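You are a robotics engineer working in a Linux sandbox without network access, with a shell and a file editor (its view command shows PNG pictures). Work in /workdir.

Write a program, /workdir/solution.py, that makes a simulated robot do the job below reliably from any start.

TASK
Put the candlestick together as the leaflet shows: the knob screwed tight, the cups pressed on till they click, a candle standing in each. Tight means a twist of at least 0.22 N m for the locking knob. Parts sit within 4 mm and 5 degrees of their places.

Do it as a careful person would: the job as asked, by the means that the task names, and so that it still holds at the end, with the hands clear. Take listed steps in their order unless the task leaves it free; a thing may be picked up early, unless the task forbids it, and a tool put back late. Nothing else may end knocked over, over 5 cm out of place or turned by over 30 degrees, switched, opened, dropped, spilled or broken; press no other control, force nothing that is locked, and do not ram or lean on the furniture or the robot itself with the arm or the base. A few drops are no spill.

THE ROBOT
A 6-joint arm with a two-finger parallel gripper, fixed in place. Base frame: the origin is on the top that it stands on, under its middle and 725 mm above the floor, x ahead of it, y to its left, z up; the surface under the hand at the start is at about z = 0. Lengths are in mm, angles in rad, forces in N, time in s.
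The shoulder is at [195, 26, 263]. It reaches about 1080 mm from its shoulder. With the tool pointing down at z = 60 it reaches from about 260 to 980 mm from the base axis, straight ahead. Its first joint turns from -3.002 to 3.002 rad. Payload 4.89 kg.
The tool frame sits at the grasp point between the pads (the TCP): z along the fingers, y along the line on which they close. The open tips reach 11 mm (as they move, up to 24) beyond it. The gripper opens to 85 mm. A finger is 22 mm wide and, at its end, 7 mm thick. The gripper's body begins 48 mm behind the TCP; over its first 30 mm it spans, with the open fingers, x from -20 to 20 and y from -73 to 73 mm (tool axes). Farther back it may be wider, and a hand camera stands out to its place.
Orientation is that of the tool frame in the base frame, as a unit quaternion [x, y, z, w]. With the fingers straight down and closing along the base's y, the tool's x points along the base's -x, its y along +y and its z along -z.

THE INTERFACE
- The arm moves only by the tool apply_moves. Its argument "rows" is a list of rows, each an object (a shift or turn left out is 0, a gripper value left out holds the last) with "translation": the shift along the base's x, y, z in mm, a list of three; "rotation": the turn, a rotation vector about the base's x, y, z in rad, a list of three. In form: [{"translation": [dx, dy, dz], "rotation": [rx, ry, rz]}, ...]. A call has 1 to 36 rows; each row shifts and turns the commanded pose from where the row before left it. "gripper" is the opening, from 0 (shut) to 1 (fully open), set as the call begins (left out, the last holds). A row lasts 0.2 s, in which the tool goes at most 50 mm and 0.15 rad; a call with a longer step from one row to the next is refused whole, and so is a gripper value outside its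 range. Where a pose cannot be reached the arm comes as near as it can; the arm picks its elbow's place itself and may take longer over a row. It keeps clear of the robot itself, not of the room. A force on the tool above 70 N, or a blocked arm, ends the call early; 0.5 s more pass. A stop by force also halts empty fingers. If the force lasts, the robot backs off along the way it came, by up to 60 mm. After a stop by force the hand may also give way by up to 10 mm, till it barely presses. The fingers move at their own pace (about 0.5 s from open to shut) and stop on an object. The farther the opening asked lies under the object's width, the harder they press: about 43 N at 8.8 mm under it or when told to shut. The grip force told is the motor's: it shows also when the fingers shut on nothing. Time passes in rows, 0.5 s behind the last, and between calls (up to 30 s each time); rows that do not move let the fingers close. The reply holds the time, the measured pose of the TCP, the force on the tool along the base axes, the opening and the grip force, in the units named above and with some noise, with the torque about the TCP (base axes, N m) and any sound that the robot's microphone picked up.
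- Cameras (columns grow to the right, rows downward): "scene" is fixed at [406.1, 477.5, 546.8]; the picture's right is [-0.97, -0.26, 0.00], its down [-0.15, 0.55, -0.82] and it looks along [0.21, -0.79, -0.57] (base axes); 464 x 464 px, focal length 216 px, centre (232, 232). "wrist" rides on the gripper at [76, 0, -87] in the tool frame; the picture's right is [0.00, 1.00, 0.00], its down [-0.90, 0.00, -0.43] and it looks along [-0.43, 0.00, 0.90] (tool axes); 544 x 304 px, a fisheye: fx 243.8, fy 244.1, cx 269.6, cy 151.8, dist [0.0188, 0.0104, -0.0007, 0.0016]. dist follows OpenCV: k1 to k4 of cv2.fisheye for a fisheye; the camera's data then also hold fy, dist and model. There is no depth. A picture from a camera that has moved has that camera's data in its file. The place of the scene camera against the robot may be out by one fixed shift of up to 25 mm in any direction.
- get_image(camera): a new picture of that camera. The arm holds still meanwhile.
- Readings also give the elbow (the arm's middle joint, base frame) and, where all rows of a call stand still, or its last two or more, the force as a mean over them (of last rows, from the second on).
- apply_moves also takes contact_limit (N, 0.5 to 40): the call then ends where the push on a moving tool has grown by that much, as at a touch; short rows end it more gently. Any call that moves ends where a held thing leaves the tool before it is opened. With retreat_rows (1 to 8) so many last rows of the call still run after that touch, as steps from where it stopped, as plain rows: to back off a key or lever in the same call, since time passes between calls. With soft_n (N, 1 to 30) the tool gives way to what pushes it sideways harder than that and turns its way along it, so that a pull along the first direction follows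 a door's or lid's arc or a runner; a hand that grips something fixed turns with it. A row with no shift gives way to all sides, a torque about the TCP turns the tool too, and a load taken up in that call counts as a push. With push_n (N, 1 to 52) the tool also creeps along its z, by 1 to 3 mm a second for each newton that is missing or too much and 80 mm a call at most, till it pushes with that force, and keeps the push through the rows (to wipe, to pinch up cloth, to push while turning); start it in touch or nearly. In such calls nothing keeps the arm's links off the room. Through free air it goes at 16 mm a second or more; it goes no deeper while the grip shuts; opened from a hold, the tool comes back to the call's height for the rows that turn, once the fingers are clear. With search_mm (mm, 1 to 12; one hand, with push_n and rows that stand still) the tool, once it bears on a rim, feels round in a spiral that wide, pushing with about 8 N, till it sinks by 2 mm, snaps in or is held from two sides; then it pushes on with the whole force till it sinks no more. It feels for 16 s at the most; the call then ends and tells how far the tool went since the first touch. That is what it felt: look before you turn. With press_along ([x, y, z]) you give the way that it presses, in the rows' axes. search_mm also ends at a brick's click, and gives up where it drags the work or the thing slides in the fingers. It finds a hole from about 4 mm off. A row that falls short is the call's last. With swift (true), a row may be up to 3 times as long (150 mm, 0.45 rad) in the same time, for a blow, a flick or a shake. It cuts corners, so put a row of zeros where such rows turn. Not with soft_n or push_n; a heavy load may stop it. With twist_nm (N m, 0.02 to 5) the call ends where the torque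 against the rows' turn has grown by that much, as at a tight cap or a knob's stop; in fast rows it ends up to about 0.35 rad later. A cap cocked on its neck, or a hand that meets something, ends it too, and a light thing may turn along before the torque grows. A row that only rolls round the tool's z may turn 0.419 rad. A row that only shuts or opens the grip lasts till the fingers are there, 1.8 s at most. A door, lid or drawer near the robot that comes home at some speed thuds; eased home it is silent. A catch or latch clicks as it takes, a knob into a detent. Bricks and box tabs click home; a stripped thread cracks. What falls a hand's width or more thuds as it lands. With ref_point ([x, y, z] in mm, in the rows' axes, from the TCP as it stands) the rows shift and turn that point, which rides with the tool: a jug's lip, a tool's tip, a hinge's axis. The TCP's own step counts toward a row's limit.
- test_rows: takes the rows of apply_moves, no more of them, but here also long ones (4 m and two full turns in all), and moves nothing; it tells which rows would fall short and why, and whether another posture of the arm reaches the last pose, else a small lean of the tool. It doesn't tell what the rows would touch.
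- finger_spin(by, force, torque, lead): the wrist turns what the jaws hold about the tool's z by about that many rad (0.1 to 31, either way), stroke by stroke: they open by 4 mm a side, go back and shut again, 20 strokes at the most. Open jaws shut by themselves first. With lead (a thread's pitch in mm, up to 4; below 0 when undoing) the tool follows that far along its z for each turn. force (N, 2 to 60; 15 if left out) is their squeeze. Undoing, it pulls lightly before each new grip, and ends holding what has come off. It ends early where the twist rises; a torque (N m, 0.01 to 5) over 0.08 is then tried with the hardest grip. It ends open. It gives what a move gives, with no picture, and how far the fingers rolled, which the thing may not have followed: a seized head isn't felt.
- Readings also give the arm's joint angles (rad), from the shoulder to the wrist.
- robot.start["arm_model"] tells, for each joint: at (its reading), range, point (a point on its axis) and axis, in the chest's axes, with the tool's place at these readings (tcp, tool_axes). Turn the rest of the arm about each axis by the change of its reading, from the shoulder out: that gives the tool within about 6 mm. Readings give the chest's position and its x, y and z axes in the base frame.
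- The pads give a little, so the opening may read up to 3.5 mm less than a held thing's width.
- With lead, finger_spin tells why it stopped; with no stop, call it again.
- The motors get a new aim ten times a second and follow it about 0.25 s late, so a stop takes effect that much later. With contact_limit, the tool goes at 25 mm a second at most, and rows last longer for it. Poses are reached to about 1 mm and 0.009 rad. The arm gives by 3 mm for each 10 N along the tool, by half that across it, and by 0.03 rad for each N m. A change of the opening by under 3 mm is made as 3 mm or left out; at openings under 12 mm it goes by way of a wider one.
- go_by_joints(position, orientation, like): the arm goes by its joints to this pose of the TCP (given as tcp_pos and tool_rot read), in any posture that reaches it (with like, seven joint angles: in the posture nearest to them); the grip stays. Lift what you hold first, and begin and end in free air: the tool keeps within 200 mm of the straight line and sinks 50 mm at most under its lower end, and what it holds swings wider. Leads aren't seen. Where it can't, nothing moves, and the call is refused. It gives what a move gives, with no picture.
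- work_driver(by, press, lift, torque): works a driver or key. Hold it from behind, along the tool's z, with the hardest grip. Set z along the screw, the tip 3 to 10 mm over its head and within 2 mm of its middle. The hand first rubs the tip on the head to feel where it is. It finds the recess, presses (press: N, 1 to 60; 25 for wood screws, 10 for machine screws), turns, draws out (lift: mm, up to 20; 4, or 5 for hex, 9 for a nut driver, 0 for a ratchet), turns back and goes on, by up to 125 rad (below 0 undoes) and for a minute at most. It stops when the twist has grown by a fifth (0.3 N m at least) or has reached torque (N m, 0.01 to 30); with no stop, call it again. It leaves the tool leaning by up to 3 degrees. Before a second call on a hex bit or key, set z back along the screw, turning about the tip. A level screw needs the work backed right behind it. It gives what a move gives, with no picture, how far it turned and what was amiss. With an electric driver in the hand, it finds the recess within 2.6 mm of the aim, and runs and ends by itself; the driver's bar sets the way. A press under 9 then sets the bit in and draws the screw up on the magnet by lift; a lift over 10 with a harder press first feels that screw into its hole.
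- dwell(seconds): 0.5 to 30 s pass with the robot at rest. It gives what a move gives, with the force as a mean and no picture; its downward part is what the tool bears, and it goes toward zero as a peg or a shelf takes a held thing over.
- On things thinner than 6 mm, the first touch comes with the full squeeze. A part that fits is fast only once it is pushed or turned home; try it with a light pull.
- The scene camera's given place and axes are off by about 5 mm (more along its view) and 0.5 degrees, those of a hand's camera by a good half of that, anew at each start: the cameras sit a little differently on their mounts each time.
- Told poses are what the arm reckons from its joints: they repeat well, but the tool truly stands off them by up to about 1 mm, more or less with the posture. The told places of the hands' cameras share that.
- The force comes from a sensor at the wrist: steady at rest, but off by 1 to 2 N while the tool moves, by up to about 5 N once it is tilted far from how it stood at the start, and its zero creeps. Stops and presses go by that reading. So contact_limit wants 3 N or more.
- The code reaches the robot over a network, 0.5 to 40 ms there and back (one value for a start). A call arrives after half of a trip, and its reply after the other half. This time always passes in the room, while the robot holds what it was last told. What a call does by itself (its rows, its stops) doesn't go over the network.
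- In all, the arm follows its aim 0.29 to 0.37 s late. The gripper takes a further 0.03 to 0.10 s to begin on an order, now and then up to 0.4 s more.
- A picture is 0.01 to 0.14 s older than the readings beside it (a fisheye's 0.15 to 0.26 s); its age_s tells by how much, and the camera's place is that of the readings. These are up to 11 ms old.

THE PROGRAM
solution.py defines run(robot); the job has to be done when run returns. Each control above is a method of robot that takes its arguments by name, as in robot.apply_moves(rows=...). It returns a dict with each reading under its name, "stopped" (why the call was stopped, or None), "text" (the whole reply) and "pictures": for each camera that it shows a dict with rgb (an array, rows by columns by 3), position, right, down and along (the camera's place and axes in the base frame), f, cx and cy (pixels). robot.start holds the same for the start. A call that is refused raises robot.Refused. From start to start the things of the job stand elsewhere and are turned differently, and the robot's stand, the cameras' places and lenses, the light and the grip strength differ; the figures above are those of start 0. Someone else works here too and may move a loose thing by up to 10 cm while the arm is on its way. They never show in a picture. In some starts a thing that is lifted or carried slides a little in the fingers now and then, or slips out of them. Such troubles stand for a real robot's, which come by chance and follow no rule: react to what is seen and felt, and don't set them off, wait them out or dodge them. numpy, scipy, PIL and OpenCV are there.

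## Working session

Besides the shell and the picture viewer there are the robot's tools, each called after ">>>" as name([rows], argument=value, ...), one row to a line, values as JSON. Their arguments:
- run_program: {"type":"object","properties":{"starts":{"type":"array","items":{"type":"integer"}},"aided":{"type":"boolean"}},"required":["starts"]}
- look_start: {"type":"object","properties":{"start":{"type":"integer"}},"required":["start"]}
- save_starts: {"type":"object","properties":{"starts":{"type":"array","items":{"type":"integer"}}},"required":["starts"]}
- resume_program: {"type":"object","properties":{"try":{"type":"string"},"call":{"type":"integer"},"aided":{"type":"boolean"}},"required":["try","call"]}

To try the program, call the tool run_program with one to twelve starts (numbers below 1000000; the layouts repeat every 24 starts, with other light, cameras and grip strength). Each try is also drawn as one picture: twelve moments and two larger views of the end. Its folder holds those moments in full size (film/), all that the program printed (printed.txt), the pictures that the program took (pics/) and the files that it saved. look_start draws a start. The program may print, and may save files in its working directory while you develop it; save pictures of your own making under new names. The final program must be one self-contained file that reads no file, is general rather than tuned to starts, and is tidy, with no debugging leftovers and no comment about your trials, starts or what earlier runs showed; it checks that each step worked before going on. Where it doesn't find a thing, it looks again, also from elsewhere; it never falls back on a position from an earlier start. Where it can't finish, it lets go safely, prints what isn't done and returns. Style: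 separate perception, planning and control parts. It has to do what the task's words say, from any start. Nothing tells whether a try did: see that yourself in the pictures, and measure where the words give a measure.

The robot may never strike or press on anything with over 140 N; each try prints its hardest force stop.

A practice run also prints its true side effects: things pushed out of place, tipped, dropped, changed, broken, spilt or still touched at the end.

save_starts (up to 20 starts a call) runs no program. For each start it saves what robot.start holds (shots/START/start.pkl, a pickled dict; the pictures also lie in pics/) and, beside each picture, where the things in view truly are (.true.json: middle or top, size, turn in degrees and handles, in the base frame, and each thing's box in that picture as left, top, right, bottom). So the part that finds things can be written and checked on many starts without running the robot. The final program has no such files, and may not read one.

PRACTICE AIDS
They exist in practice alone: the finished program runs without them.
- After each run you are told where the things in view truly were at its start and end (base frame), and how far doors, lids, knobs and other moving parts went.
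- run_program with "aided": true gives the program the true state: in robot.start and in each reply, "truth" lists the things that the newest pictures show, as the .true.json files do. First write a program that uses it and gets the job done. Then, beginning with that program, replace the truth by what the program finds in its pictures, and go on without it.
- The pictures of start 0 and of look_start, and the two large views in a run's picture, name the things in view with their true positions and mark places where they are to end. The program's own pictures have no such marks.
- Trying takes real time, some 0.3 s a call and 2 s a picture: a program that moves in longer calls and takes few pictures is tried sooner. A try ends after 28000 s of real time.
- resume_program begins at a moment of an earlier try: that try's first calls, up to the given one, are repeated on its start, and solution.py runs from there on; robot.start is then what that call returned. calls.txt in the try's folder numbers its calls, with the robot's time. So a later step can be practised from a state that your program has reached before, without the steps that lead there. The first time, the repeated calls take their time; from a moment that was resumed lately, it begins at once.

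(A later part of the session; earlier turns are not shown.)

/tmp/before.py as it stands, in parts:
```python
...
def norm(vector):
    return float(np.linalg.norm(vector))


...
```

>>> run_program(starts=[1024,1025,1026,1027,1028,1029,1030,1031,1032,1033,1034,1035])

```text
start 1024: the program ran to its end; ended at 548 s after 286 calls; force stops 0; side effects: none; picture: runs/043_start1024/film.png
truly, at the start (base frame, mm): candlestick foot middle [312.0, -256.0, 57.0], turned -90.0 degrees; candlestick arm middle [413.0, 6.0, 40.0], turned 3.0 degrees; taper candle middle [407.0, -472.0, 54.0], turned -106.0 degrees; candlestick arm middle [415.0, -36.0, 40.0], turned 3.0 degrees; taper candle middle [394.0, -520.0, 54.0], turned -106.0 degrees; candlestick arm middle [417.0, -78.0, 40.0], turned 3.0 degrees; taper candle middle [380.0, -568.0, 54.0], turned -106.0 degrees; candlestick arm middle [419.0, -120.0, 40.0], turned 3.0 degrees; taper candle middle [366.0, -616.0, 54.0], turned -106.0 degrees; candle cup middle [226.0, -722.0, 18.0], turned 171.0 degrees; candle cup middle [214.0, -419.0, 18.0], turned -96.0 degrees; candle cup middle [446.0, -400.0, 18.0], turned 3.0 degrees; candle cup middle [149.0, -557.0, 18.0], turned -159.0 degrees; locking knob middle [154.0, -250.0, 20.0], turned -155.0 degrees; cup holder middle [265.0, -560.0, 12.0], turned -90.0 degrees; candle holder middle [387.0, -544.0, 14.0], turned -106.0 degrees
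truly, at the end (base frame, mm): candlestick foot middle [313.0, -255.0, 57.0], turned -90.0 degrees; candlestick arm middle [314.0, -191.0, 85.0], turned 89.0 degrees; taper candle middle [422.0, -256.0, 166.0], turned -90.0 degrees; candlestick arm middle [248.0, -256.0, 86.0], turned -179.0 degrees; taper candle middle [312.0, -366.0, 165.0], turned -106.0 degrees; candlestick arm middle [312.0, -320.0, 85.0], turned -90.0 degrees; taper candle middle [203.0, -257.0, 165.0], turned -121.0 degrees; candlestick arm middle [377.0, -256.0, 86.0], turned 0.0 degrees; taper candle middle [314.0, -147.0, 165.0], turned -166.0 degrees; candle cup middle [314.0, -146.0, 120.0], turned -38.0 degrees; candle cup middle [422.0, -256.0, 120.0], turned -81.0 degrees; candle cup middle [312.0, -365.0, 120.0], turned -56.0 degrees; candle cup middle [203.0, -257.0, 120.0], turned 127.0 degrees; locking knob middle [312.0, -255.0, 122.0], turned -118.0 degrees; leaflet middle [616.0, -288.0, 133.0], turned -93.0 degrees; arm holder middle [416.0, -58.0, 11.0], turned -87.0 degrees
The candlestick is put together: the knob took 0.35 N m, 4 cups clicked.

start 1025: the program ran to its end; ended at 538 s after 291 calls; force stops 0; side effects: none; picture: runs/043_start1025/film.png
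truly, at the start (base frame, mm): candlestick foot middle [220.0, -399.0, 57.0], turned -87.0 degrees; candlestick arm middle [337.0, -131.0, 40.0], turned -35.0 degrees; taper candle middle [328.0, -611.0, 54.0], turned -100.0 degrees; candlestick arm middle [313.0, -165.0, 40.0], turned -35.0 degrees; taper candle middle [319.0, -660.0, 54.0], turned -100.0 degrees; candlestick arm middle [289.0, -200.0, 40.0], turned -35.0 degrees; taper candle middle [310.0, -709.0, 54.0], turned -100.0 degrees; candlestick arm middle [264.0, -234.0, 40.0], turned -35.0 degrees; taper candle middle [300.0, -759.0, 54.0], turned -100.0 degrees; candle cup middle [416.0, -588.0, 18.0], turned 109.0 degrees; candle cup middle [242.0, -517.0, 18.0], turned 28.0 degrees; candle cup middle [76.0, -531.0, 18.0], turned -32.0 degrees; candle cup middle [112.0, -741.0, 18.0], turned -21.0 degrees; locking knob middle [40.0, -459.0, 20.0], turned -91.0 degrees
truly, at the end (base frame, mm): candlestick foot middle [220.0, -399.0, 57.0], turned -87.0 degrees; candlestick arm middle [217.0, -335.0, 85.0], turned 93.0 degrees; taper candle middle [330.0, -393.0, 165.0], turned -97.0 degrees; candlestick arm middle [156.0, -403.0, 85.0], turned -176.0 degrees; taper candle middle [226.0, -508.0, 166.0], turned -112.0 degrees; candlestick arm middle [224.0, -464.0, 86.0], turned -87.0 degrees; taper candle middle [111.0, -407.0, 165.0], turned -127.0 degrees; candlestick arm middle [285.0, -396.0, 85.0], turned 3.0 degrees; taper candle middle [214.0, -289.0, 165.0], turned -97.0 degrees; candle cup middle [111.0, -407.0, 120.0], turned 52.0 degrees; candle cup middle [226.0, -508.0, 120.0], turned 16.0 degrees; candle cup middle [330.0, -394.0, 120.0], turned -44.0 degrees; candle cup middle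 [214.0, -290.0, 120.0], turned -123.0 degrees; locking knob middle [220.0, -399.0, 122.0], turned -97.0 degrees; cup holder middle [215.0, -660.0, 12.0], turned -90.0 degrees; arm holder middle [300.0, -182.0, 11.0], turned -125.0 degrees
The candlestick is put together: the knob took 0.36 N m, 4 cups clicked.

start 1026: the program ran to its end; ended at 565 s after 307 calls; force stops 0; side effects: none; picture: runs/043_start1026/film.png
truly, at the start (base frame, mm): candlestick foot middle [521.0, -259.0, 57.0], turned 75.0 degrees; candlestick arm middle [807.0, -386.0, 40.0], turned -70.0 degrees; taper candle middle [315.0, -395.0, 54.0], turned 180.0 degrees; candlestick arm middle [768.0, -401.0, 40.0], turned -70.0 degrees; taper candle middle [265.0, -395.0, 54.0], turned 180.0 degrees; candlestick arm middle [728.0, -416.0, 40.0], turned -70.0 degrees; taper candle middle [215.0, -395.0, 54.0], turned 180.0 degrees; candlestick arm middle [689.0, -430.0, 40.0], turned -70.0 degrees; taper candle middle [165.0, -395.0, 54.0], turned 180.0 degrees; candle cup middle [244.0, -473.0, 18.0], turned -86.0 degrees; candle cup middle [255.0, -323.0, 18.0], turned -32.0 degrees; candle cup middle [384.0, -225.0, 18.0], turned -151.0 degrees; candle cup middle [380.0, -454.0, 18.0], turned 177.0 degrees; locking knob middle [519.0, -402.0, 20.0], turned 80.0 degrees; leaflet middle [566.0, -610.0, 133.0], turned 179.0 degrees; candle holder middle [240.0, -395.0, 14.0], turned 180.0 degrees
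truly, at the end (base frame, mm): candlestick foot middle [521.0, -259.0, 57.0], turned 74.0 degrees; candlestick arm middle [538.0, -197.0, 86.0], turned 75.0 degrees; taper candle middle [550.0, -154.0, 166.0], turned -135.0 degrees; candlestick arm middle [459.0, -243.0, 86.0], turned 166.0 degrees; taper candle middle [416.0, -232.0, 165.0], turned -150.0 degrees; candlestick arm middle [583.0, -277.0, 86.0], turned -16.0 degrees; taper candle middle [627.0, -289.0, 165.0], turned -136.0 degrees; candlestick arm middle [504.0, -321.0, 85.0], turned -105.0 degrees; taper candle middle [492.0, -365.0, 165.0], turned -136.0 degrees; candle cup middle [416.0, -232.0, 120.0], turned -86.0 degrees; candle cup middle [492.0, -364.0, 120.0], turned -2.0 degrees; candle cup middle [626.0, -289.0, 120.0], turned -139.0 degrees; candle cup middle [550.0, -154.0, 120.0], turned 161.0 degrees; locking knob middle [521.0, -259.0, 122.0], turned 69.0 degrees; arm holder middle [749.0, -408.0, 11.0], turned -160.0 degrees; leaflet middle [566.0, -610.0, 133.0], turned 179.0 degrees
The candlestick is put together: the knob took 0.37 N m, 4 cups clicked.

start 1027: the program ran to its end; ended at 515 s after 275 calls; force stops 0; side effects: none; picture: runs/043_start1027/film.png
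truly, at the start (base frame, mm): candlestick foot middle [532.0, -257.0, 57.0], turned 82.0 degrees; candlestick arm middle [863.0, -141.0, 40.0], turned -52.0 degrees; taper candle middle [353.0, -345.0, 54.0], turned -161.0 degrees; candlestick arm middle [830.0, -167.0, 40.0], turned -52.0 degrees; taper candle middle [306.0, -361.0, 54.0], turned -161.0 degrees; candlestick arm middle [797.0, -193.0, 40.0], turned -52.0 degrees; taper candle middle [258.0, -377.0, 54.0], turned -161.0 degrees; candlestick arm middle [764.0, -219.0, 40.0], turned -52.0 degrees; taper candle middle [211.0, -394.0, 54.0], turned -161.0 degrees; candle cup middle [512.0, -136.0, 18.0], turned -74.0 degrees; candle cup middle [176.0, -206.0, 18.0], turned -11.0 degrees; candle cup middle [112.0, -281.0, 18.0], turned 82.0 degrees; candle cup middle [457.0, -397.0, 18.0], turned -103.0 degrees; locking knob middle [504.0, -68.0, 20.0], turned -166.0 degrees
truly, at the end (base frame, mm): candlestick foot middle [532.0, -257.0, 57.0], turned 82.0 degrees; candlestick arm middle [541.0, -193.0, 86.0], turned 82.0 degrees; taper candle middle [547.0, -149.0, 165.0], turned -124.0 degrees; candlestick arm middle [467.0, -249.0, 86.0], turned 173.0 degrees; taper candle middle [640.0, -274.0, 165.0], turned -124.0 degrees; candlestick arm middle [595.0, -267.0, 86.0], turned -8.0 degrees; taper candle middle [517.0, -365.0, 166.0], turned -138.0 degrees; candlestick arm middle [523.0, -321.0, 86.0], turned -97.0 degrees; taper candle middle [423.0, -243.0, 165.0], turned -124.0 degrees; candle cup middle [547.0, -149.0, 120.0], turned -67.0 degrees; candle cup middle [517.0, -365.0, 120.0], turned -19.0 degrees; candle cup middle [423.0, -243.0, 120.0], turned 0.0 degrees; candle cup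 middle [640.0, -273.0, 120.0], turned -51.0 degrees; locking knob middle [532.0, -257.0, 122.0], turned 146.0 degrees; leaflet middle [537.0, -561.0, 133.0], turned 180.0 degrees; cup holder middle [300.0, -228.0, 12.0], turned -168.0 degrees
The candlestick is put together: the knob took 0.33 N m, 4 cups clicked.

start 1028: the program ran to its end; ended at 535 s after 289 calls; force stops 0; side effects: none; picture: runs/043_start1028/film.png
truly, at the start (base frame, mm): candlestick foot middle [605.0, -97.0, 57.0], turned 108.0 degrees; candlestick arm middle [873.0, -203.0, 40.0], turned -102.0 degrees; taper candle middle [386.0, -375.0, 54.0], turned 163.0 degrees; candlestick arm middle [832.0, -195.0, 40.0], turned -102.0 degrees; taper candle middle [338.0, -361.0, 54.0], turned 163.0 degrees; candlestick arm middle [791.0, -186.0, 40.0], turned -102.0 degrees; taper candle middle [290.0, -346.0, 54.0], turned 163.0 degrees; candlestick arm middle [750.0, -178.0, 40.0], turned -102.0 degrees; taper candle middle [243.0, -332.0, 54.0], turned 163.0 degrees; candle cup middle [146.0, -361.0, 18.0], turned -136.0 degrees; candle cup middle [525.0, -303.0, 18.0], turned -78.0 degrees; candle cup middle [145.0, -277.0, 18.0], turned 70.0 degrees; candle cup middle [462.0, -297.0, 18.0], turned -120.0 degrees; locking knob middle [539.0, -233.0, 20.0], turned -105.0 degrees; cup holder middle [290.0, -215.0, 12.0], turned 180.0 degrees; candle holder middle [314.0, -353.0, 14.0], turned 163.0 degrees
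truly, at the end (base frame, mm): candlestick foot middle [606.0, -97.0, 57.0], turned 108.0 degrees; candlestick arm middle [586.0, -35.0, 85.0], turned 108.0 degrees; taper candle middle [639.0, -201.0, 165.0], turned -164.0 degrees; candlestick arm middle [667.0, -76.0, 86.0], turned 19.0 degrees; taper candle middle [502.0, -131.0, 165.0], turned -164.0 degrees; candlestick arm middle [544.0, -117.0, 86.0], turned -162.0 degrees; taper candle middle [571.0, 8.0, 165.0], turned -133.0 degrees; candlestick arm middle [625.0, -158.0, 85.0], turned -72.0 degrees; taper candle middle [708.0, -62.0, 166.0], turned -133.0 degrees; candle cup middle [502.0, -131.0, 120.0], turned -43.0 degrees; candle cup middle [709.0, -62.0, 120.0], turned -75.0 degrees; candle cup middle [639.0, -201.0, 120.0], turned 178.0 degrees; candle cup middle [572.0, 7.0, 120.0], turned -117.0 degrees; locking knob middle [605.0, -97.0, 122.0], turned -113.0 degrees; arm holder middle [811.0, -190.0, 11.0], turned 169.0 degrees; cup holder middle [290.0, -215.0, 12.0], turned 180.0 degrees
The candlestick is put together: the knob took 0.39 N m, 4 cups clicked.

start 1029: the program ran to its end; ended at 710 s after 378 calls; force stops 0; side effects: none; picture: runs/043_start1029/film.png
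truly, at the start (base frame, mm): candlestick foot middle [347.0, -345.0, 57.0], turned -176.0 degrees; candlestick arm middle [341.0, -12.0, 40.0], turned 17.0 degrees; taper candle middle [342.0, -548.0, 54.0], turned -82.0 degrees; candlestick arm middle [353.0, -52.0, 40.0], turned 17.0 degrees; taper candle middle [350.0, -597.0, 54.0], turned -82.0 degrees; candlestick arm middle [365.0, -92.0, 40.0], turned 17.0 degrees; taper candle middle [357.0, -647.0, 54.0], turned -82.0 degrees; candlestick arm middle [377.0, -133.0, 40.0], turned 17.0 degrees; taper candle middle [364.0, -696.0, 54.0], turned -82.0 degrees; candle cup middle [461.0, -740.0, 18.0], turned 85.0 degrees; candle cup middle [125.0, -299.0, 18.0], turned 176.0 degrees; candle cup middle [491.0, -656.0, 18.0], turned 138.0 degrees; candle cup middle [177.0, -480.0, 32.0], turned -73.0 degrees; locking knob middle [207.0, -196.0, 20.0], turned 111.0 degrees; arm holder middle [359.0, -73.0, 11.0], turned -73.0 degrees; leaflet middle [578.0, -394.0, 133.0], turned -94.0 degrees
truly, at the end (base frame, mm): candlestick foot middle [347.0, -345.0, 57.0], turned -176.0 degrees; candlestick arm middle [343.0, -281.0, 86.0], turned 94.0 degrees; taper candle middle [355.0, -455.0, 165.0], turned -77.0 degrees; candlestick arm middle [283.0, -350.0, 85.0], turned -175.0 degrees; taper candle middle [456.0, -339.0, 166.0], turned -62.0 degrees; candlestick arm middle [352.0, -410.0, 85.0], turned -86.0 degrees; taper candle middle [238.0, -353.0, 165.0], turned -92.0 degrees; candlestick arm middle [412.0, -341.0, 86.0], turned 3.0 degrees; taper candle middle [339.0, -237.0, 166.0], turned -62.0 degrees; candle cup middle [238.0, -354.0, 120.0], turned 117.0 degrees; candle cup middle [339.0,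 -236.0, 120.0], turned 112.0 degrees; candle cup middle [456.0, -339.0, 120.0], turned 172.0 degrees; candle cup middle [355.0, -454.0, 120.0], turned -39.0 degrees; locking knob middle [347.0, -345.0, 122.0], turned 112.0 degrees; leaflet middle [578.0, -394.0, 133.0], turned -94.0 degrees; candle holder middle [353.0, -622.0, 14.0], turned -82.0 degrees
Setback: the grip on the cup is 15 mm wide.
The candlestick is put together: the knob took 0.38 N m, 4 cups clicked.

start 1030: the program ran to its end; ended at 535 s after 283 calls; force stops 0; side effects: none; picture: runs/043_start1030/film.png
truly, at the start (base frame, mm): candlestick foot middle [617.0, -121.0, 57.0], turned -19.0 degrees; candlestick arm middle [873.0, -371.0, 40.0], turned -93.0 degrees; taper candle middle [358.0, -404.0, 54.0], turned 164.0 degrees; candlestick arm middle [831.0, -368.0, 40.0], turned -93.0 degrees; taper candle middle [310.0, -391.0, 54.0], turned 164.0 degrees; candlestick arm middle [789.0, -366.0, 40.0], turned -93.0 degrees; taper candle middle [262.0, -377.0, 54.0], turned 164.0 degrees; candlestick arm middle [747.0, -364.0, 40.0], turned -93.0 degrees; taper candle middle [214.0, -364.0, 54.0], turned 164.0 degrees; candle cup middle [439.0, -357.0, 18.0], turned -141.0 degrees; candle cup middle [119.0, -261.0, 18.0], turned 88.0 degrees; candle cup middle [299.0, -119.0, 18.0], turned 155.0 degrees; candle cup middle [372.0, -157.0, 18.0], turned 15.0 degrees; locking knob middle [577.0, -363.0, 20.0], turned -3.0 degrees; candle holder middle [286.0, -384.0, 14.0], turned 164.0 degrees; leaflet middle [563.0, -562.0, 133.0], turned -179.0 degrees
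truly, at the end (base frame, mm): candlestick foot middle [617.0, -121.0, 57.0], turned -20.0 degrees; candlestick arm middle [556.0, -98.0, 86.0], turned 160.0 degrees; taper candle middle [514.0, -83.0, 166.0], turned -155.0 degrees; candlestick arm middle [639.0, -60.0, 85.0], turned 70.0 degrees; taper candle middle [581.0, -223.0, 166.0], turned -155.0 degrees; candlestick arm middle [678.0, -141.0, 85.0], turned -18.0 degrees; taper candle middle [721.0, -154.0, 165.0], turned -140.0 degrees; candlestick arm middle [595.0, -182.0, 86.0], turned -109.0 degrees; taper candle middle [654.0, -17.0, 165.0], turned -126.0 degrees; candle cup middle [654.0, -18.0, 120.0], turned -87.0 degrees; candle cup middle [581.0, -224.0, 120.0], turned 98.0 degrees; candle cup middle [720.0, -155.0, 120.0], turned 166.0 degrees; candle cup middle [514.0, -83.0, 120.0], turned 41.0 degrees; locking knob middle [617.0, -120.0, 122.0], turned 21.0 degrees
The candlestick is put together: the knob took 0.36 N m, 4 cups clicked.

start 1031: the program ran to its end; ended at 557 s after 297 calls; force stops 0; side effects: none; picture: runs/043_start1031/film.png
truly, at the start (base frame, mm): candlestick foot middle [265.0, -399.0, 57.0], turned 178.0 degrees; candlestick arm middle [432.0, -125.0, 40.0], turned -29.0 degrees; taper candle middle [391.0, -607.0, 54.0], turned -92.0 degrees; candlestick arm middle [411.0, -161.0, 40.0], turned -29.0 degrees; taper candle middle [389.0, -657.0, 54.0], turned -92.0 degrees; candlestick arm middle [390.0, -198.0, 40.0], turned -29.0 degrees; taper candle middle [387.0, -707.0, 54.0], turned -92.0 degrees; candlestick arm middle [370.0, -235.0, 40.0], turned -29.0 degrees; taper candle middle [386.0, -757.0, 54.0], turned -92.0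 degrees; candle cup middle [197.0, -558.0, 18.0], turned 85.0 degrees; candle cup middle [198.0, -636.0, 18.0], turned 106.0 degrees; candle cup middle [177.0, -728.0, 18.0], turned -32.0 degrees; candle cup middle [435.0, -852.0, 18.0], turned -76.0 degrees; locking knob middle [299.0, -521.0, 20.0], turned -14.0 degrees; cup holder middle [265.0, -710.0, 12.0], turned -90.0 degrees; candle holder middle [388.0, -682.0, 14.0], turned -92.0 degrees
truly, at the end (base frame, mm): candlestick foot middle [265.0, -400.0, 57.0], turned 178.0 degrees; candlestick arm middle [267.0, -335.0, 86.0], turned 88.0 degrees; taper candle middle [263.0, -509.0, 165.0], turned -109.0 degrees; candlestick arm middle [200.0, -398.0, 86.0], turned 179.0 degrees; taper candle middle [157.0, -397.0, 166.0], turned -108.0 degrees; candlestick arm middle [330.0, -403.0, 85.0], turned -3.0 degrees; taper candle middle [374.0, -406.0, 165.0], turned -79.0 degrees; candlestick arm middle [263.0, -464.0, 85.0], turned -91.0 degrees; taper candle middle [269.0, -291.0, 166.0], turned -94.0 degrees; candle cup middle [374.0, -405.0, 120.0], turned 112.0 degrees; candle cup middle [268.0, -291.0, 120.0], turned 104.0 degrees; candle cup middle [263.0, -509.0, 120.0], turned -79.0 degrees; candle cup middle [156.0, -397.0, 120.0], turned -168.0 degrees; locking knob middle [265.0, -400.0, 122.0], turned -35.0 degrees
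The candlestick is put together: the knob took 0.40 N m, 4 cups clicked.

start 1032: the program ran to its end; ended at 617 s after 323 calls; force stops 0; side effects: none; picture: runs/043_start1032/film.png
truly, at the start (base frame, mm): candlestick foot middle [384.0, -146.0, 57.0], turned 83.0 degrees; candlestick arm middle [282.0, 136.0, 40.0], turned 55.0 degrees; taper candle middle [624.0, -105.0, 54.0], turned -22.0 degrees; candlestick arm middle [316.0, 112.0, 40.0], turned 55.0 degrees; taper candle middle [670.0, -124.0, 54.0], turned -22.0 degrees; candlestick arm middle [351.0, 88.0, 40.0], turned 55.0 degrees; taper candle middle [717.0, -143.0, 54.0], turned -22.0 degrees; candlestick arm middle [385.0, 63.0, 40.0], turned 55.0 degrees; taper candle middle [763.0, -162.0, 54.0], turned -22.0 degrees; candle cup middle [618.0, -3.0, 18.0], turned 161.0 degrees; candle cup middle [562.0, -307.0, 18.0], turned -136.0 degrees; candle cup middle [786.0, -326.0, 18.0], turned -59.0 degrees; candle cup middle [614.0, -366.0, 18.0], turned 138.0 degrees; locking knob middle [473.0, -273.0, 20.0], turned 139.0 degrees; cup holder middle [654.0, -279.0, 12.0], turned -45.0 degrees
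truly, at the end (base frame, mm): candlestick foot middle [384.0, -146.0, 57.0], turned 83.0 degrees; candlestick arm middle [320.0, -137.0, 86.0], turned 173.0 degrees; taper candle middle [371.0, -254.0, 165.0], turned -60.0 degrees; candlestick arm middle [376.0, -210.0, 85.0], turned -97.0 degrees; taper candle middle [492.0, -159.0, 165.0], turned -29.0 degrees; candlestick arm middle [393.0, -82.0, 86.0], turned 82.0 degrees; taper candle middle [400.0, -38.0, 165.0], turned -29.0 degrees; candlestick arm middle [448.0, -154.0, 85.0], turned -7.0 degrees; taper candle middle [276.0, -131.0, 166.0], turned -59.0 degrees; candle cup middle [371.0, -254.0, 120.0], turned 94.0 degrees; candle cup middle [492.0, -159.0, 120.0], turned -158.0 degrees; candle cup middle [276.0, -132.0, 120.0], turned -79.0 degrees; candle cup middle [399.0, -38.0, 120.0], turned 116.0 degrees; locking knob middle [384.0, -146.0, 122.0], turned -74.0 degrees; arm holder middle [334.0, 99.0, 11.0], turned -35.0 degrees
The candlestick is put together: the knob took 0.31 N m, 4 cups clicked.

start 1033: the program ran to its end; ended at 697 s after 367 calls; force stops 0; side effects: none; picture: runs/043_start1033/film.png
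truly, at the start (base frame, mm): candlestick foot middle [267.0, -587.0, 57.0], turned -55.0 degrees; candlestick arm middle [240.0, -853.0, 40.0], turned 176.0 degrees; taper candle middle [176.0, -379.0, 54.0], turned 116.0 degrees; candlestick arm middle [243.0, -811.0, 40.0], turned 176.0 degrees; taper candle middle [153.0, -334.0, 54.0], turned 116.0 degrees; candlestick arm middle [246.0, -769.0, 40.0], turned 176.0 degrees; taper candle middle [131.0, -290.0, 54.0], turned 116.0 degrees; candlestick arm middle [249.0, -727.0, 40.0], turned 176.0 degrees; taper candle middle [109.0, -245.0, 54.0], turned 116.0 degrees; candle cup middle [321.0, -244.0, 18.0], turned -94.0 degrees; candle cup middle [167.0, -142.0, 18.0], turned -66.0 degrees; candle cup middle [378.0, -231.0, 18.0], turned 168.0 degrees; candle cup middle [390.0, -301.0, 18.0], turned -81.0 degrees; locking knob middle [108.0, -953.0, 20.0], turned 153.0 degrees; leaflet middle [-66.0, -514.0, 133.0], turned 90.0 degrees; candle holder middle [142.0, -312.0, 14.0], turned 116.0 degrees
truly, at the end (base frame, mm): candlestick foot middle [267.0, -587.0, 57.0], turned -55.0 degrees; candlestick arm middle [320.0, -549.0, 86.0], turned 36.0 degrees; taper candle middle [204.0, -498.0, 165.0], turned 122.0 degrees; candlestick arm middle [304.0, -640.0, 86.0], turned -54.0 degrees; taper candle middle [177.0, -650.0, 165.0], turned 122.0 degrees; candlestick arm middle [230.0, -534.0, 86.0], turned 125.0 degrees; taper candle middle [330.0, -676.0, 166.0], turned 137.0 degrees; candlestick arm middle [214.0, -624.0, 85.0], turned -145.0 degrees; taper candle middle [356.0, -523.0, 166.0], turned 152.0 degrees; candle cup middle [204.0, -498.0, 120.0], turned -36.0 degrees; candle cup middle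 [356.0, -523.0, 120.0], turned -62.0 degrees; candle cup middle [178.0, -650.0, 120.0], turned 113.0 degrees; candle cup middle [330.0, -676.0, 120.0], turned -137.0 degrees; locking knob middle [267.0, -587.0, 122.0], turned -180.0 degrees; arm holder middle [245.0, -790.0, 11.0], turned 86.0 degrees; cup holder middle [274.0, -332.0, 12.0], turned 99.0 degrees
Setback: the cup slipped out of the fingers.
The candlestick is put together: the knob took 0.36 N m, 4 cups clicked.

start 1034: the program ran to its end; ended at 623 s after 336 calls; force stops 0; side effects: none; picture: runs/043_start1034/film.png
truly, at the start (base frame, mm): candlestick foot middle [530.0, -299.0, 57.0], turned 106.0 degrees; candlestick arm middle [840.0, -225.0, 40.0], turned -120.0 degrees; taper candle middle [385.0, -338.0, 54.0], turned 171.0 degrees; candlestick arm middle [804.0, -204.0, 40.0], turned -120.0 degrees; taper candle middle [336.0, -330.0, 54.0], turned 171.0 degrees; candlestick arm middle [768.0, -183.0, 40.0], turned -120.0 degrees; taper candle middle [286.0, -322.0, 54.0], turned 171.0 degrees; candlestick arm middle [731.0, -162.0, 40.0], turned -120.0 degrees; taper candle middle [237.0, -314.0, 54.0], turned 171.0 degrees; candle cup middle [168.0, -428.0, 18.0], turned 85.0 degrees; candle cup middle [578.0, -131.0, 18.0], turned 145.0 degrees; candle cup middle [453.0, -160.0, 18.0], turned 139.0 degrees; candle cup middle [298.0, -422.0, 18.0], turned 23.0 degrees; locking knob middle [695.0, -428.0, 20.0], turned 2.0 degrees; candle holder middle [311.0, -326.0, 14.0], turned 171.0 degrees; cup holder middle [290.0, -215.0, 12.0], turned 180.0 degrees
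truly, at the end (base frame, mm): candlestick foot middle [530.0, -299.0, 57.0], turned 106.0 degrees; candlestick arm middle [512.0, -236.0, 86.0], turned 107.0 degrees; taper candle middle [561.0, -404.0, 165.0], turned -173.0 degrees; candlestick arm middle [593.0, -282.0, 86.0], turned 15.0 degrees; taper candle middle [636.0, -271.0, 165.0], turned -159.0 degrees; candlestick arm middle [548.0, -361.0, 85.0], turned -74.0 degrees; taper candle middle [425.0, -330.0, 166.0], turned -173.0 degrees; candlestick arm middle [468.0, -317.0, 86.0], turned -163.0 degrees; taper candle middle [499.0, -194.0, 166.0], turned -143.0 degrees; candle cup middle [426.0, -330.0, 120.0], turned 23.0 degrees; candle cup middle [500.0, -194.0, 120.0], turned 100.0 degrees; candle cup middle [636.0, -271.0, 120.0], turned 110.0 degrees; candle cup middle [560.0, -404.0, 120.0], turned 55.0 degrees; locking knob middle [530.0, -299.0, 122.0], turned -31.0 degrees; leaflet middle [564.0, -576.0, 133.0], turned -180.0 degrees; candle holder middle [311.0, -326.0, 14.0], turned 171.0 degrees
Setback: the cup slipped out of the fingers.
The candlestick is put together: the knob took 0.45 N m, 4 cups clicked.

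start 1035: the program ran to its end; ended at 529 s after 280 calls; force stops 0; side effects: none; picture: runs/043_start1035/film.png
truly, at the start (base frame, mm): candlestick foot middle [361.0, -387.0, 57.0], turned 145.0 degrees; candlestick arm middle [343.0, -82.0, 40.0], turned 2.0 degrees; taper candle middle [349.0, -573.0, 54.0], turned -71.0 degrees; candlestick arm middle [344.0, -124.0, 40.0], turned 2.0 degrees; taper candle middle [365.0, -620.0, 54.0], turned -71.0 degrees; candlestick arm middle [345.0, -166.0, 40.0], turned 2.0 degrees; taper candle middle [381.0, -667.0, 54.0], turned -71.0 degrees; candlestick arm middle [346.0, -208.0, 40.0], turned 2.0 degrees; taper candle middle [397.0, -714.0, 54.0], turned -71.0 degrees; candle cup middle [171.0, -676.0, 18.0], turned -10.0 degrees; candle cup middle [241.0, -690.0, 32.0], turned 129.0 degrees; candle cup middle [181.0, -519.0, 18.0], turned 54.0 degrees; candle cup middle [180.0, -772.0, 18.0], turned -136.0 degrees; locking knob middle [202.0, -351.0, 20.0], turned 40.0 degrees; cup holder middle [262.0, -656.0, 12.0], turned -93.0 degrees
truly, at the end (base frame, mm): candlestick foot middle [361.0, -387.0, 57.0], turned 145.0 degrees; candlestick arm middle [308.0, -350.0, 85.0], turned 146.0 degrees; taper candle middle [296.0, -476.0, 165.0], turned -76.0 degrees; candlestick arm middle [323.0, -440.0, 85.0], turned -125.0 degrees; taper candle middle [450.0, -449.0, 166.0], turned -61.0 degrees; candlestick arm middle [398.0, -334.0, 86.0], turned 55.0 degrees; taper candle middle [271.0, -325.0, 165.0], turned -76.0 degrees; candlestick arm middle [414.0, -424.0, 86.0], turned -35.0 degrees; taper candle middle [423.0, -298.0, 166.0], turned -45.0 degrees; candle cup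 middle [297.0, -476.0, 120.0], turned -30.0 degrees; candle cup middle [450.0, -450.0, 120.0], turned 48.0 degrees; candle cup middle [271.0, -325.0, 120.0], turned 144.0 degrees; locking knob middle [361.0, -387.0, 122.0], turned -162.0 degrees; leaflet middle [600.0, -496.0, 133.0], turned -88.0 degrees; candle holder middle [373.0, -643.0, 14.0], turned -71.0 degrees; cup holder middle [262.0, -656.0, 12.0], turned -93.0 degrees
The candlestick is put together: the knob took 0.41 N m, 4 cups clicked.
```

```bash
cd /workdir && sed -n 1,60p dev/t62.py; timeout 550 python3 dev/t62.py 043 2>&1 | tail -40
```

```text
# offsets of the parts from their ideal places on the foot, from a try's last three pictures
from lib import *
def views_of(D):
    O=Optics(); V=[]
    for f in sorted(glob.glob(D+'/pics/*wrist.png'))[1:]:
        p=json.load(open(f[:-3]+'json')); p['rgb']=cv2.imread(f)[...,::-1].copy(); V.append(View(p,O,14))
    return V,O
def aim(V,z):
    P=[]
    for v in V:
        c=v.told; P.append(c[:3,3]+c[:3,2]*(z-c[2,3])/c[2,2])
    return np.mean(P,0)
def one(D):
    V,O=views_of(D)
    if len(V)<20: return D,None
    O.learn_cast(V[:2],towards(V[0].tool[:3,3],0,300))
    for k in range(2,9):
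        g=aim(V[k:k+3],90); f=calibrate_on_foot(V[k:k+3],upright(g[0],g[1]))
        if f.quality>0.7: break
        O.error=np.eye(4)
    else: return D,None
    L=V[-3:]; g=aim(L,130); w=World(); w.foot=upright(g[0],g[1],0,bearing(f.pose[:3,0]))
    for k in KINDS:
        for i in w.free_seats(k): w.mounted[k,i]=inverse(w.foot)@w.seat(k,i)
    ff=fit_foot(L,w.foot,[(k.shape,p) for (k,_),p in w.mounted.items()]); w.move_foot(ff.pose)
    ff=fit_shape(FOOT,ff.pose,L,[1,1,0.1,0,0,0.03],w.candlestick((None,0)),(2.5,1.5,1.5)); w.move_foot(ff.pose)
    out={}
    for k in (ARMS,CUPS,CANDLES):
        for i in range(4):
            s=w.placed(k,i)[1]; ft=fit_in_place(k.shape,s,L,w.candlestick((k,i)))
            d=carry(inverse(s)@ft.pose,k.shape.middle)-k.shape.middle
            out[k.name,i]=np.r_[d,np.degrees(turn_vector((inverse(s)@ft.pose)[:3,:3])),ft.quality]
    return D,(ff,out)
if __name__=='__main__':
    from multiprocessing import Pool
    with Pool(2) as p: R=p.map(one,sorted(sum([glob.glob(f'/workdir/runs/{a}*') for a in sys.argv[1:]],[])),1)
    A={n:[] for n in ('arm','cup','candle')}
    for D,r in R:
        if r is None: print(D[-13:],'-'); continue
        ff,o=r
        print(D[-4:],'foot',ff.pose[:2,3].round(1),'%.1f q%.2f'%(np.degrees(bearing(ff.pose[:3,0])),ff.quality),'yaw',' '.join('%4.1f'%o['arm',i][5] for i in range(4)),'| cup',' '.join('%4.1f,%4.1f'%tuple(o['cup',i][:2]) for i in range(4)),'| candle',' '.join('%.1f'%norm(o['candle',i][:3]) for i in range(4)))
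        for (n,i),v in o.items(): A[n].append(v)
    for n,v in A.items():
        v=np.array(v); d=np.linalg.norm(v[:,:3],axis=1); print(n,'mean',v.mean(0),'sd',v.std(0),'dist',np.percentile(d,[50,90,97,100]))
1024 foot [ 313.3 -255.7] -0.0 q0.91 yaw  0.4 -0.8  0.7  0.5 | cup -0.0,-0.1 -0.5,-1.1 -0.2, 2.0 -0.1,-0.1 | candle 0.9 1.2 2.2 0.6
1025 foot [ 220.5 -399.3] 3.3 q0.91 yaw -0.8 -0.0  0.1  0.2 | cup -0.2,-0.9 -0.1, 0.0  0.4, 1.2 -0.1,-0.6 | candle 0.8 0.8 1.7 1.4
1026 foot [ 650.1 -305.9] 72.3 q0.00 yaw  2.8  1.6  1.2 -3.7 | cup -0.5,-3.0 -0.4,-0.6  0.7, 0.7 -1.1, 0.1 | candle 1.2 2.6 1.0 0.9
1027 foot [ 531.5 -257.3] 81.9 q0.93 yaw  0.1  1.5  0.3 -1.1 | cup -0.5,-0.2 -0.3, 1.6 -0.1, 0.3  0.0,-1.5 | candle 1.1 0.5 0.6 1.6
1028 foot [604.  -95.8] 18.0 q0.94 yaw  0.4  0.4  0.6 -0.3 | cup -0.7, 1.0 -0.6,-0.0 -0.5, 0.2 -0.4,-0.0 | candle 2.0 0.4 0.9 0.8
1029 foot [ 346.7 -345.7] 3.9 q0.83 yaw  0.1  0.6  1.2  1.1 | cup  0.4,-0.8 -0.6, 0.6 -0.4, 0.9 -0.0, 0.5 | candle 1.6 1.6 1.6 1.1
1030 foot [ 616.8 -120.2] 70.5 q0.96 yaw -0.5 -0.4  0.4  1.7 | cup -0.2,-0.9 -0.4,-0.8 -0.7, 0.6  0.0, 1.7 | candle 1.4 1.1 1.1 2.8
1031 foot [ 265.2 -400.5] -1.6 q0.90 yaw -1.6 -0.1  0.1  1.0 | cup  0.0,-2.1  0.1,-0.0  0.2, 0.3 -0.0, 0.7 | candle 2.8 1.0 1.1 0.8
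1032 foot [ 384.3 -145.5] 82.4 q0.85 yaw -0.9  0.7  1.2 -0.6 | cup -0.8,-1.2 -0.9, 0.8 -0.1, 1.2 -0.0, 1.1 | candle 2.1 1.0 0.9 1.2
1033 foot [ 265.9 -586.7] 35.3 q0.95 yaw  0.1 -0.7 -0.4 -0.3 | cup -0.7, 0.7 -0.6,-0.9 -0.3,-0.7 -0.1,-0.2 | candle 1.0 0.8 1.0 0.8
1034 foot [ 529.7 -298.5] 16.5 q0.86 yaw -1.1 -0.4  0.5 -0.1 | cup -0.3,-3.2 -0.5,-1.0 -0.4, 0.7  0.4,-0.7 | candle 2.9 1.0 0.9 0.8
1035 foot [ 359.6 -385.7] 55.0 q0.94 yaw  0.1  0.5 -1.1  0.4 | cup -0.1, 0.6 -0.6, 0.8 -0.0,-0.8  0.4, 0.7 | candle 0.5 0.4 0.8 1.5
arm mean [-0.32 -0.25 -0.47  0.02  0.04  0.11  0.76] sd [0.73 1.21 0.49 0.54 0.6  1.01 0.2 ] dist [0.9  1.69 1.92 8.7 ]
cup mean [-0.24 -0.05 -0.24 -0.15  0.13 -0.    0.64] sd [0.37 1.08 0.4  0.66 0.71 0.02 0.2 ] dist [0.99 1.73 2.68 3.28]
candle mean [-0.37 -0.12 -0.19 -0.01  0.16 -0.    0.77] sd [0.6  1.13 0.25 0.68 0.61 0.01 0.24] dist [1.03 2.15 2.82 2.88]
```

View /workdir/runs/043_start1035/film.png

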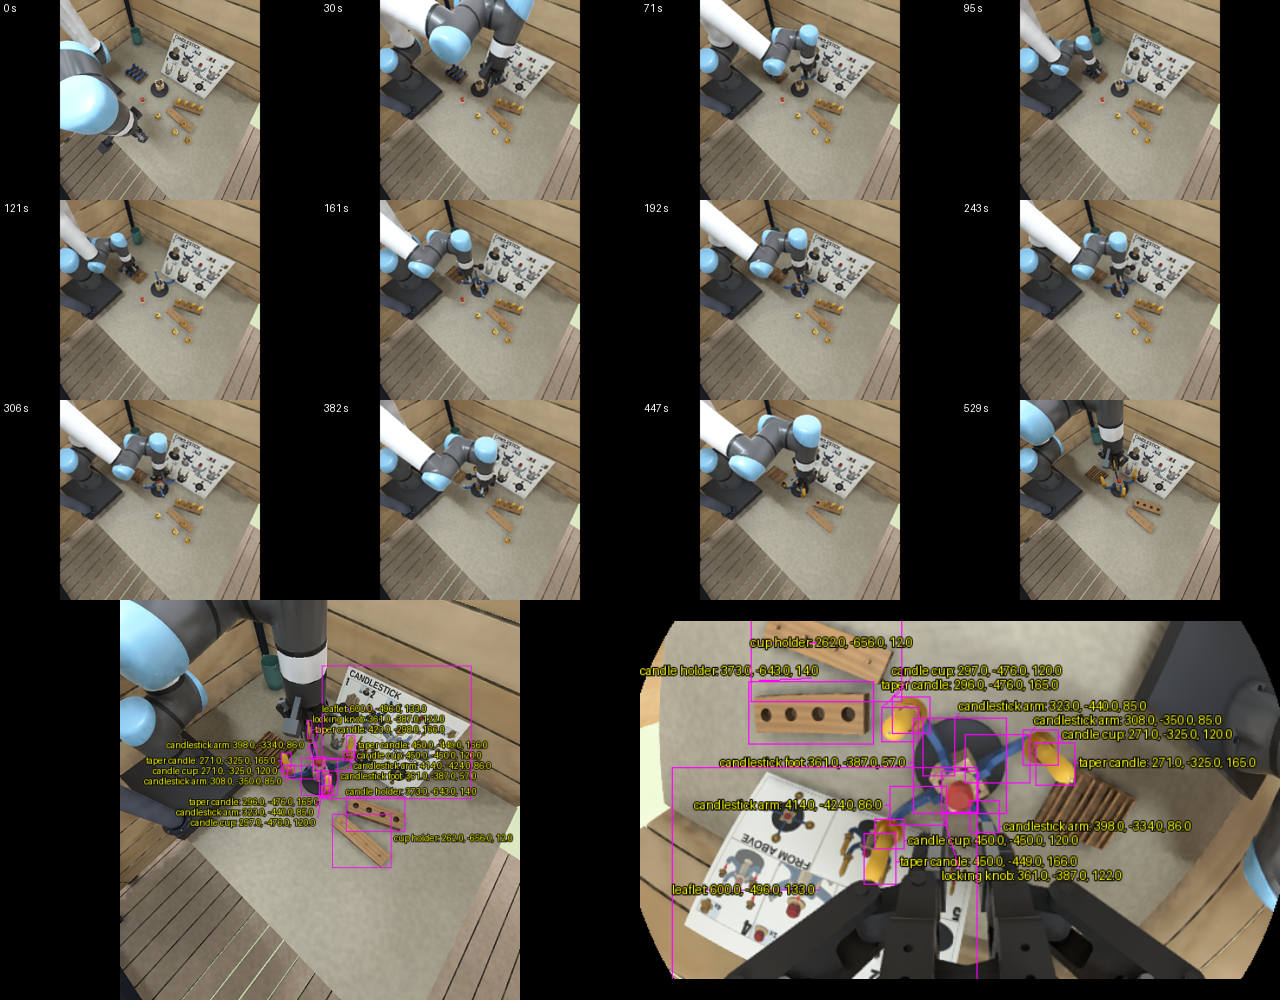

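```bash
cd /workdir && for s in 1029 1033 1034 1035; do echo == $s; cat runs/043_start$s/printed.txt; ls runs/043_start$s/pics/*wrist.png | wc -l; done; head -5 runs/043_start1029/calls.txt
```

```text
== 1029
Setback: the grip on the cup is 15 mm wide.
The candlestick is put together: the knob took 0.38 N m, 4 cups clicked.
72
== 1033
Setback: the cup slipped out of the fingers.
The candlestick is put together: the knob took 0.36 N m, 4 cups clicked.
68
== 1034
Setback: the cup slipped out of the fingers.
The candlestick is put together: the knob took 0.45 N m, 4 cups clicked.
60
== 1035
The candlestick is put together: the knob took 0.41 N m, 4 cups clicked.
46
1 1.9 s apply_moves
2 2.0 s test_rows
3 3.4 s apply_moves
4 3.4 s get_image
5 3.5 s test_rows
```

```bash
cd /workdir && cat > /tmp/m.py <<'E'
import cv2,glob,numpy as np
rows=[]
for s in (1035,1026):
    F=sorted(glob.glob(f'runs/043_start{s}/pics/*wrist.png'))[-3:]
    ims=[]
    for f in F:
        im=cv2.imread(f); cv2.putText(im,f'{s} '+f.split('/')[-1][:3],(5,18),0,0.6,(0,255,255),2); ims.append(im)
    rows.append(np.hstack(ims))
cv2.imwrite('view/end043.png',np.vstack(rows))
foot=np.array([521,-259]); a=np.radians(74)
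seats=[foot+109.3*np.array([np.cos(a+k*np.pi/2),np.sin(a+k*np.pi/2)]) for k in range(4)]
for n,P in (('cup',[(416,-232),(492,-364),(626,-289),(550,-154)]),('candle',[(550,-154),(416,-232),(627,-289),(492,-365)])):
    print(n,[round(min(np.linalg.norm(np.array(p)-s) for s in seats),1) for p in P])
E
python3 /tmp/m.py; for s in 1029 1033 1034; do echo == $s; ls runs/043_start$s/pics/*wrist.png | xargs -n1 basename | cut -c1-3 | tr '\n' ' '; echo; grep get_image runs/043_start$s/calls.txt | awk '{printf "%s:%s ",$1,$2}'; echo; done
```

```text
cup [np.float64(3.1), np.float64(1.1), np.float64(0.1), np.float64(1.1)]
candle [np.float64(1.1), np.float64(3.1), np.float64(0.9), np.float64(1.5)]
== 1029
000 004 008 012 015 019 023 026 029 033 041 047 051 055 058 063 070 078 082 089 097 101 108 113 117 124 132 139 203 207 210 213 220 229 232 236 239 246 253 256 259 263 269 277 284 287 291 294 300 310 316 326 329 332 335 342 345 356 363 368 371 377 383 386 392 397 400 407 412 415 418 421 
4:3.4 7:7.0 10:15.6 13:19.7 16:23.9 19:30.0 22:32.1 25:34.5 28:62.1 34:71.4 39:82.5 42:85.0 45:90.1 48:93.7 51:103.7 57:115.6 63:125.4 66:132.8 72:147.2 78:157.3 81:166.8 87:177.8 92:185.7 95:193.6 101:205.3 108:217.5 114:227.3 171:344.6 174:348.9 177:352.9 180:358.2 186:367.4 195:382.8 198:385.5 201:390.7 204:400.4 210:415.8 217:427.7 220:431.7 223:436.0 226:451.3 232:463.9 239:479.3 246:491.2 249:495.1 252:499.5 255:508.1 261:518.0 270:536.0 276:545.5 285:562.7 288:567.0 291:571.0 294:575.7 300:586.0 303:590.5 314:611.3 320:620.0 325:628.9 328:633.1 334:643.0 339:651.6 342:656.4 348:666.1 353:672.8 356:677.0 362:688.2 367:696.8 370:700.1 373:703.9 376:707.6 
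== 1033
000 004 008 012 016 019 024 027 030 034 042 048 052 060 066 070 077 081 087 091 098 103 107 114 122 129 197 204 216 219 222 225 234 237 240 243 247 250 253 256 260 266 269 281 288 299 303 306 309 312 319 326 333 344 351 356 359 365 371 374 380 385 388 395 400 403 406 409 
4:5.0 7:8.7 10:16.0 13:20.2 16:24.4 19:34.7 22:36.3 25:38.1 28:66.3 34:76.3 39:86.5 42:92.8 48:103.1 53:111.3 56:117.2 62:129.4 65:131.1 70:139.1 73:147.2 79:161.7 84:169.8 87:177.0 93:190.7 100:204.1 106:213.6 166:341.8 172:352.1 183:371.0 186:377.1 189:380.1 192:388.6 200:403.5 203:406.4 206:408.6 209:410.8 212:413.9 215:419.7 218:425.8 221:428.9 224:438.4 230:449.0 233:453.7 244:475.7 250:486.5 261:509.7 264:513.6 267:518.9 270:523.9 273:534.1 279:547.0 286:562.6 292:572.0 303:591.3 309:600.6 314:609.8 317:614.0 323:624.7 328:634.0 331:639.2 337:650.6 342:657.7 345:662.9 351:674.4 356:683.5 359:686.5 362:690.3 365:694.2 
== 1034
000 004 008 012 015 019 023 026 029 033 041 047 051 059 063 072 079 083 089 092 100 105 109 116 123 127 134 207 214 226 232 242 245 248 252 258 269 272 275 278 287 290 293 296 303 311 318 323 326 332 338 341 347 353 356 362 367 370 373 377 
4:4.3 7:8.0 10:15.2 13:19.4 16:23.7 19:32.1 22:34.0 25:36.3 28:65.7 34:75.9 39:84.2 42:90.8 48:101.0 51:112.2 58:126.2 64:136.7 67:138.3 72:146.6 75:152.1 81:164.7 86:173.0 89:181.4 95:196.3 101:207.0 104:211.5 110:221.2 175:353.8 181:363.2 192:383.8 198:393.4 207:411.4 210:415.1 213:419.8 216:426.0 222:435.6 232:450.7 235:454.6 238:459.7 241:465.1 249:481.6 252:485.7 255:488.2 258:494.6 264:505.0 272:519.0 278:528.6 283:538.1 286:542.4 292:552.8 297:562.1 300:567.0 306:577.0 311:586.3 314:590.5 320:600.6 325:610.0 328:612.4 331:616.3 334:620.2 
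```

View /workdir/view/end043.png

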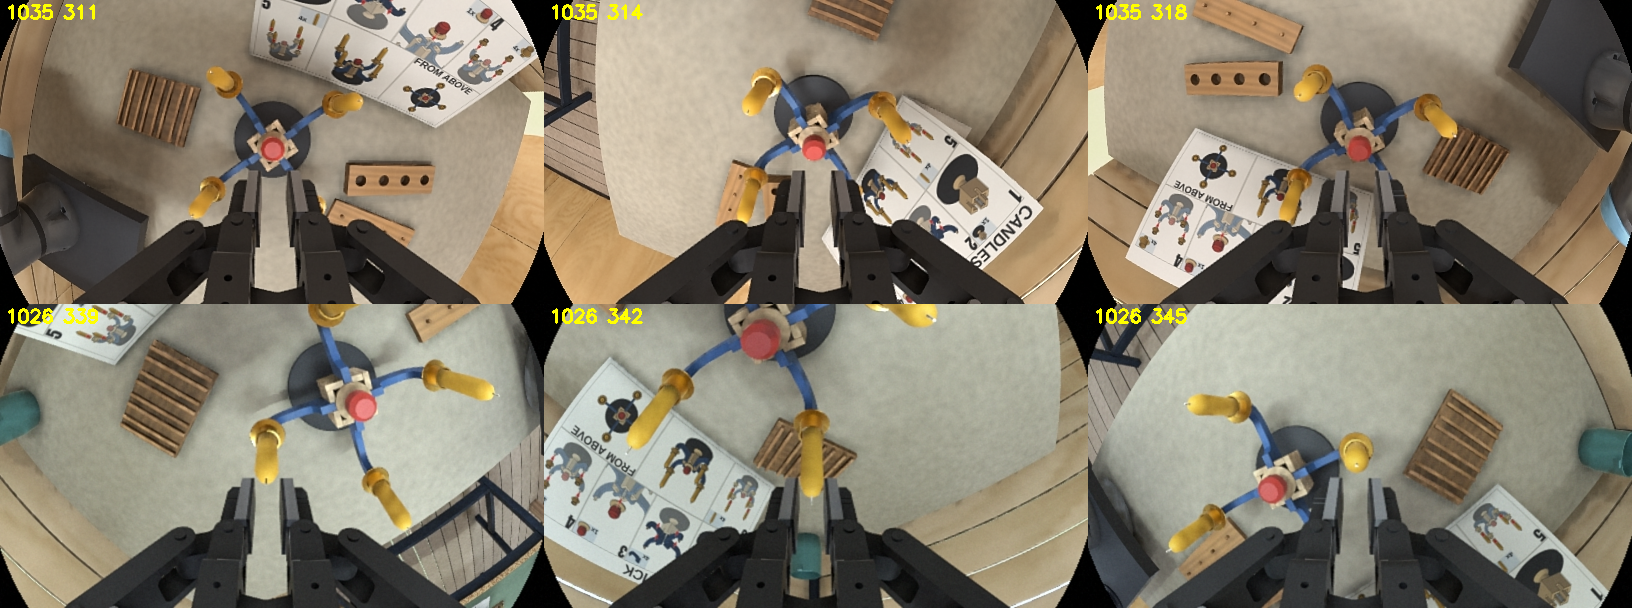

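```bash
cd /workdir && cat > /tmp/m.py <<'E'
import cv2,glob,numpy as np
def sheet(s,ids):
    ims=[]
    for i in ids:
        im=cv2.imread(f'runs/043_start{s}/pics/{i:03d}_wrist.png'); cv2.putText(im,f'{s} {i}',(5,22),0,0.8,(0,255,255),2); ims.append(cv2.resize(im,(408,228),interpolation=cv2.INTER_AREA))
    while len(ims)%4: ims.append(np.zeros_like(ims[0]))
    return np.vstack([np.hstack(ims[k:k+4]) for k in range(0,len(ims),4)])
cv2.imwrite('view/set043.png',np.vstack([sheet(1029,[220,229,232,239,246,253,256,263]),sheet(1033,[216,219,225,234,237,247,260,266]),sheet(1034,[232,242,245,252,258,269,272,278])]))
E
python3 /tmp/m.py
```

```text
(no output)
```

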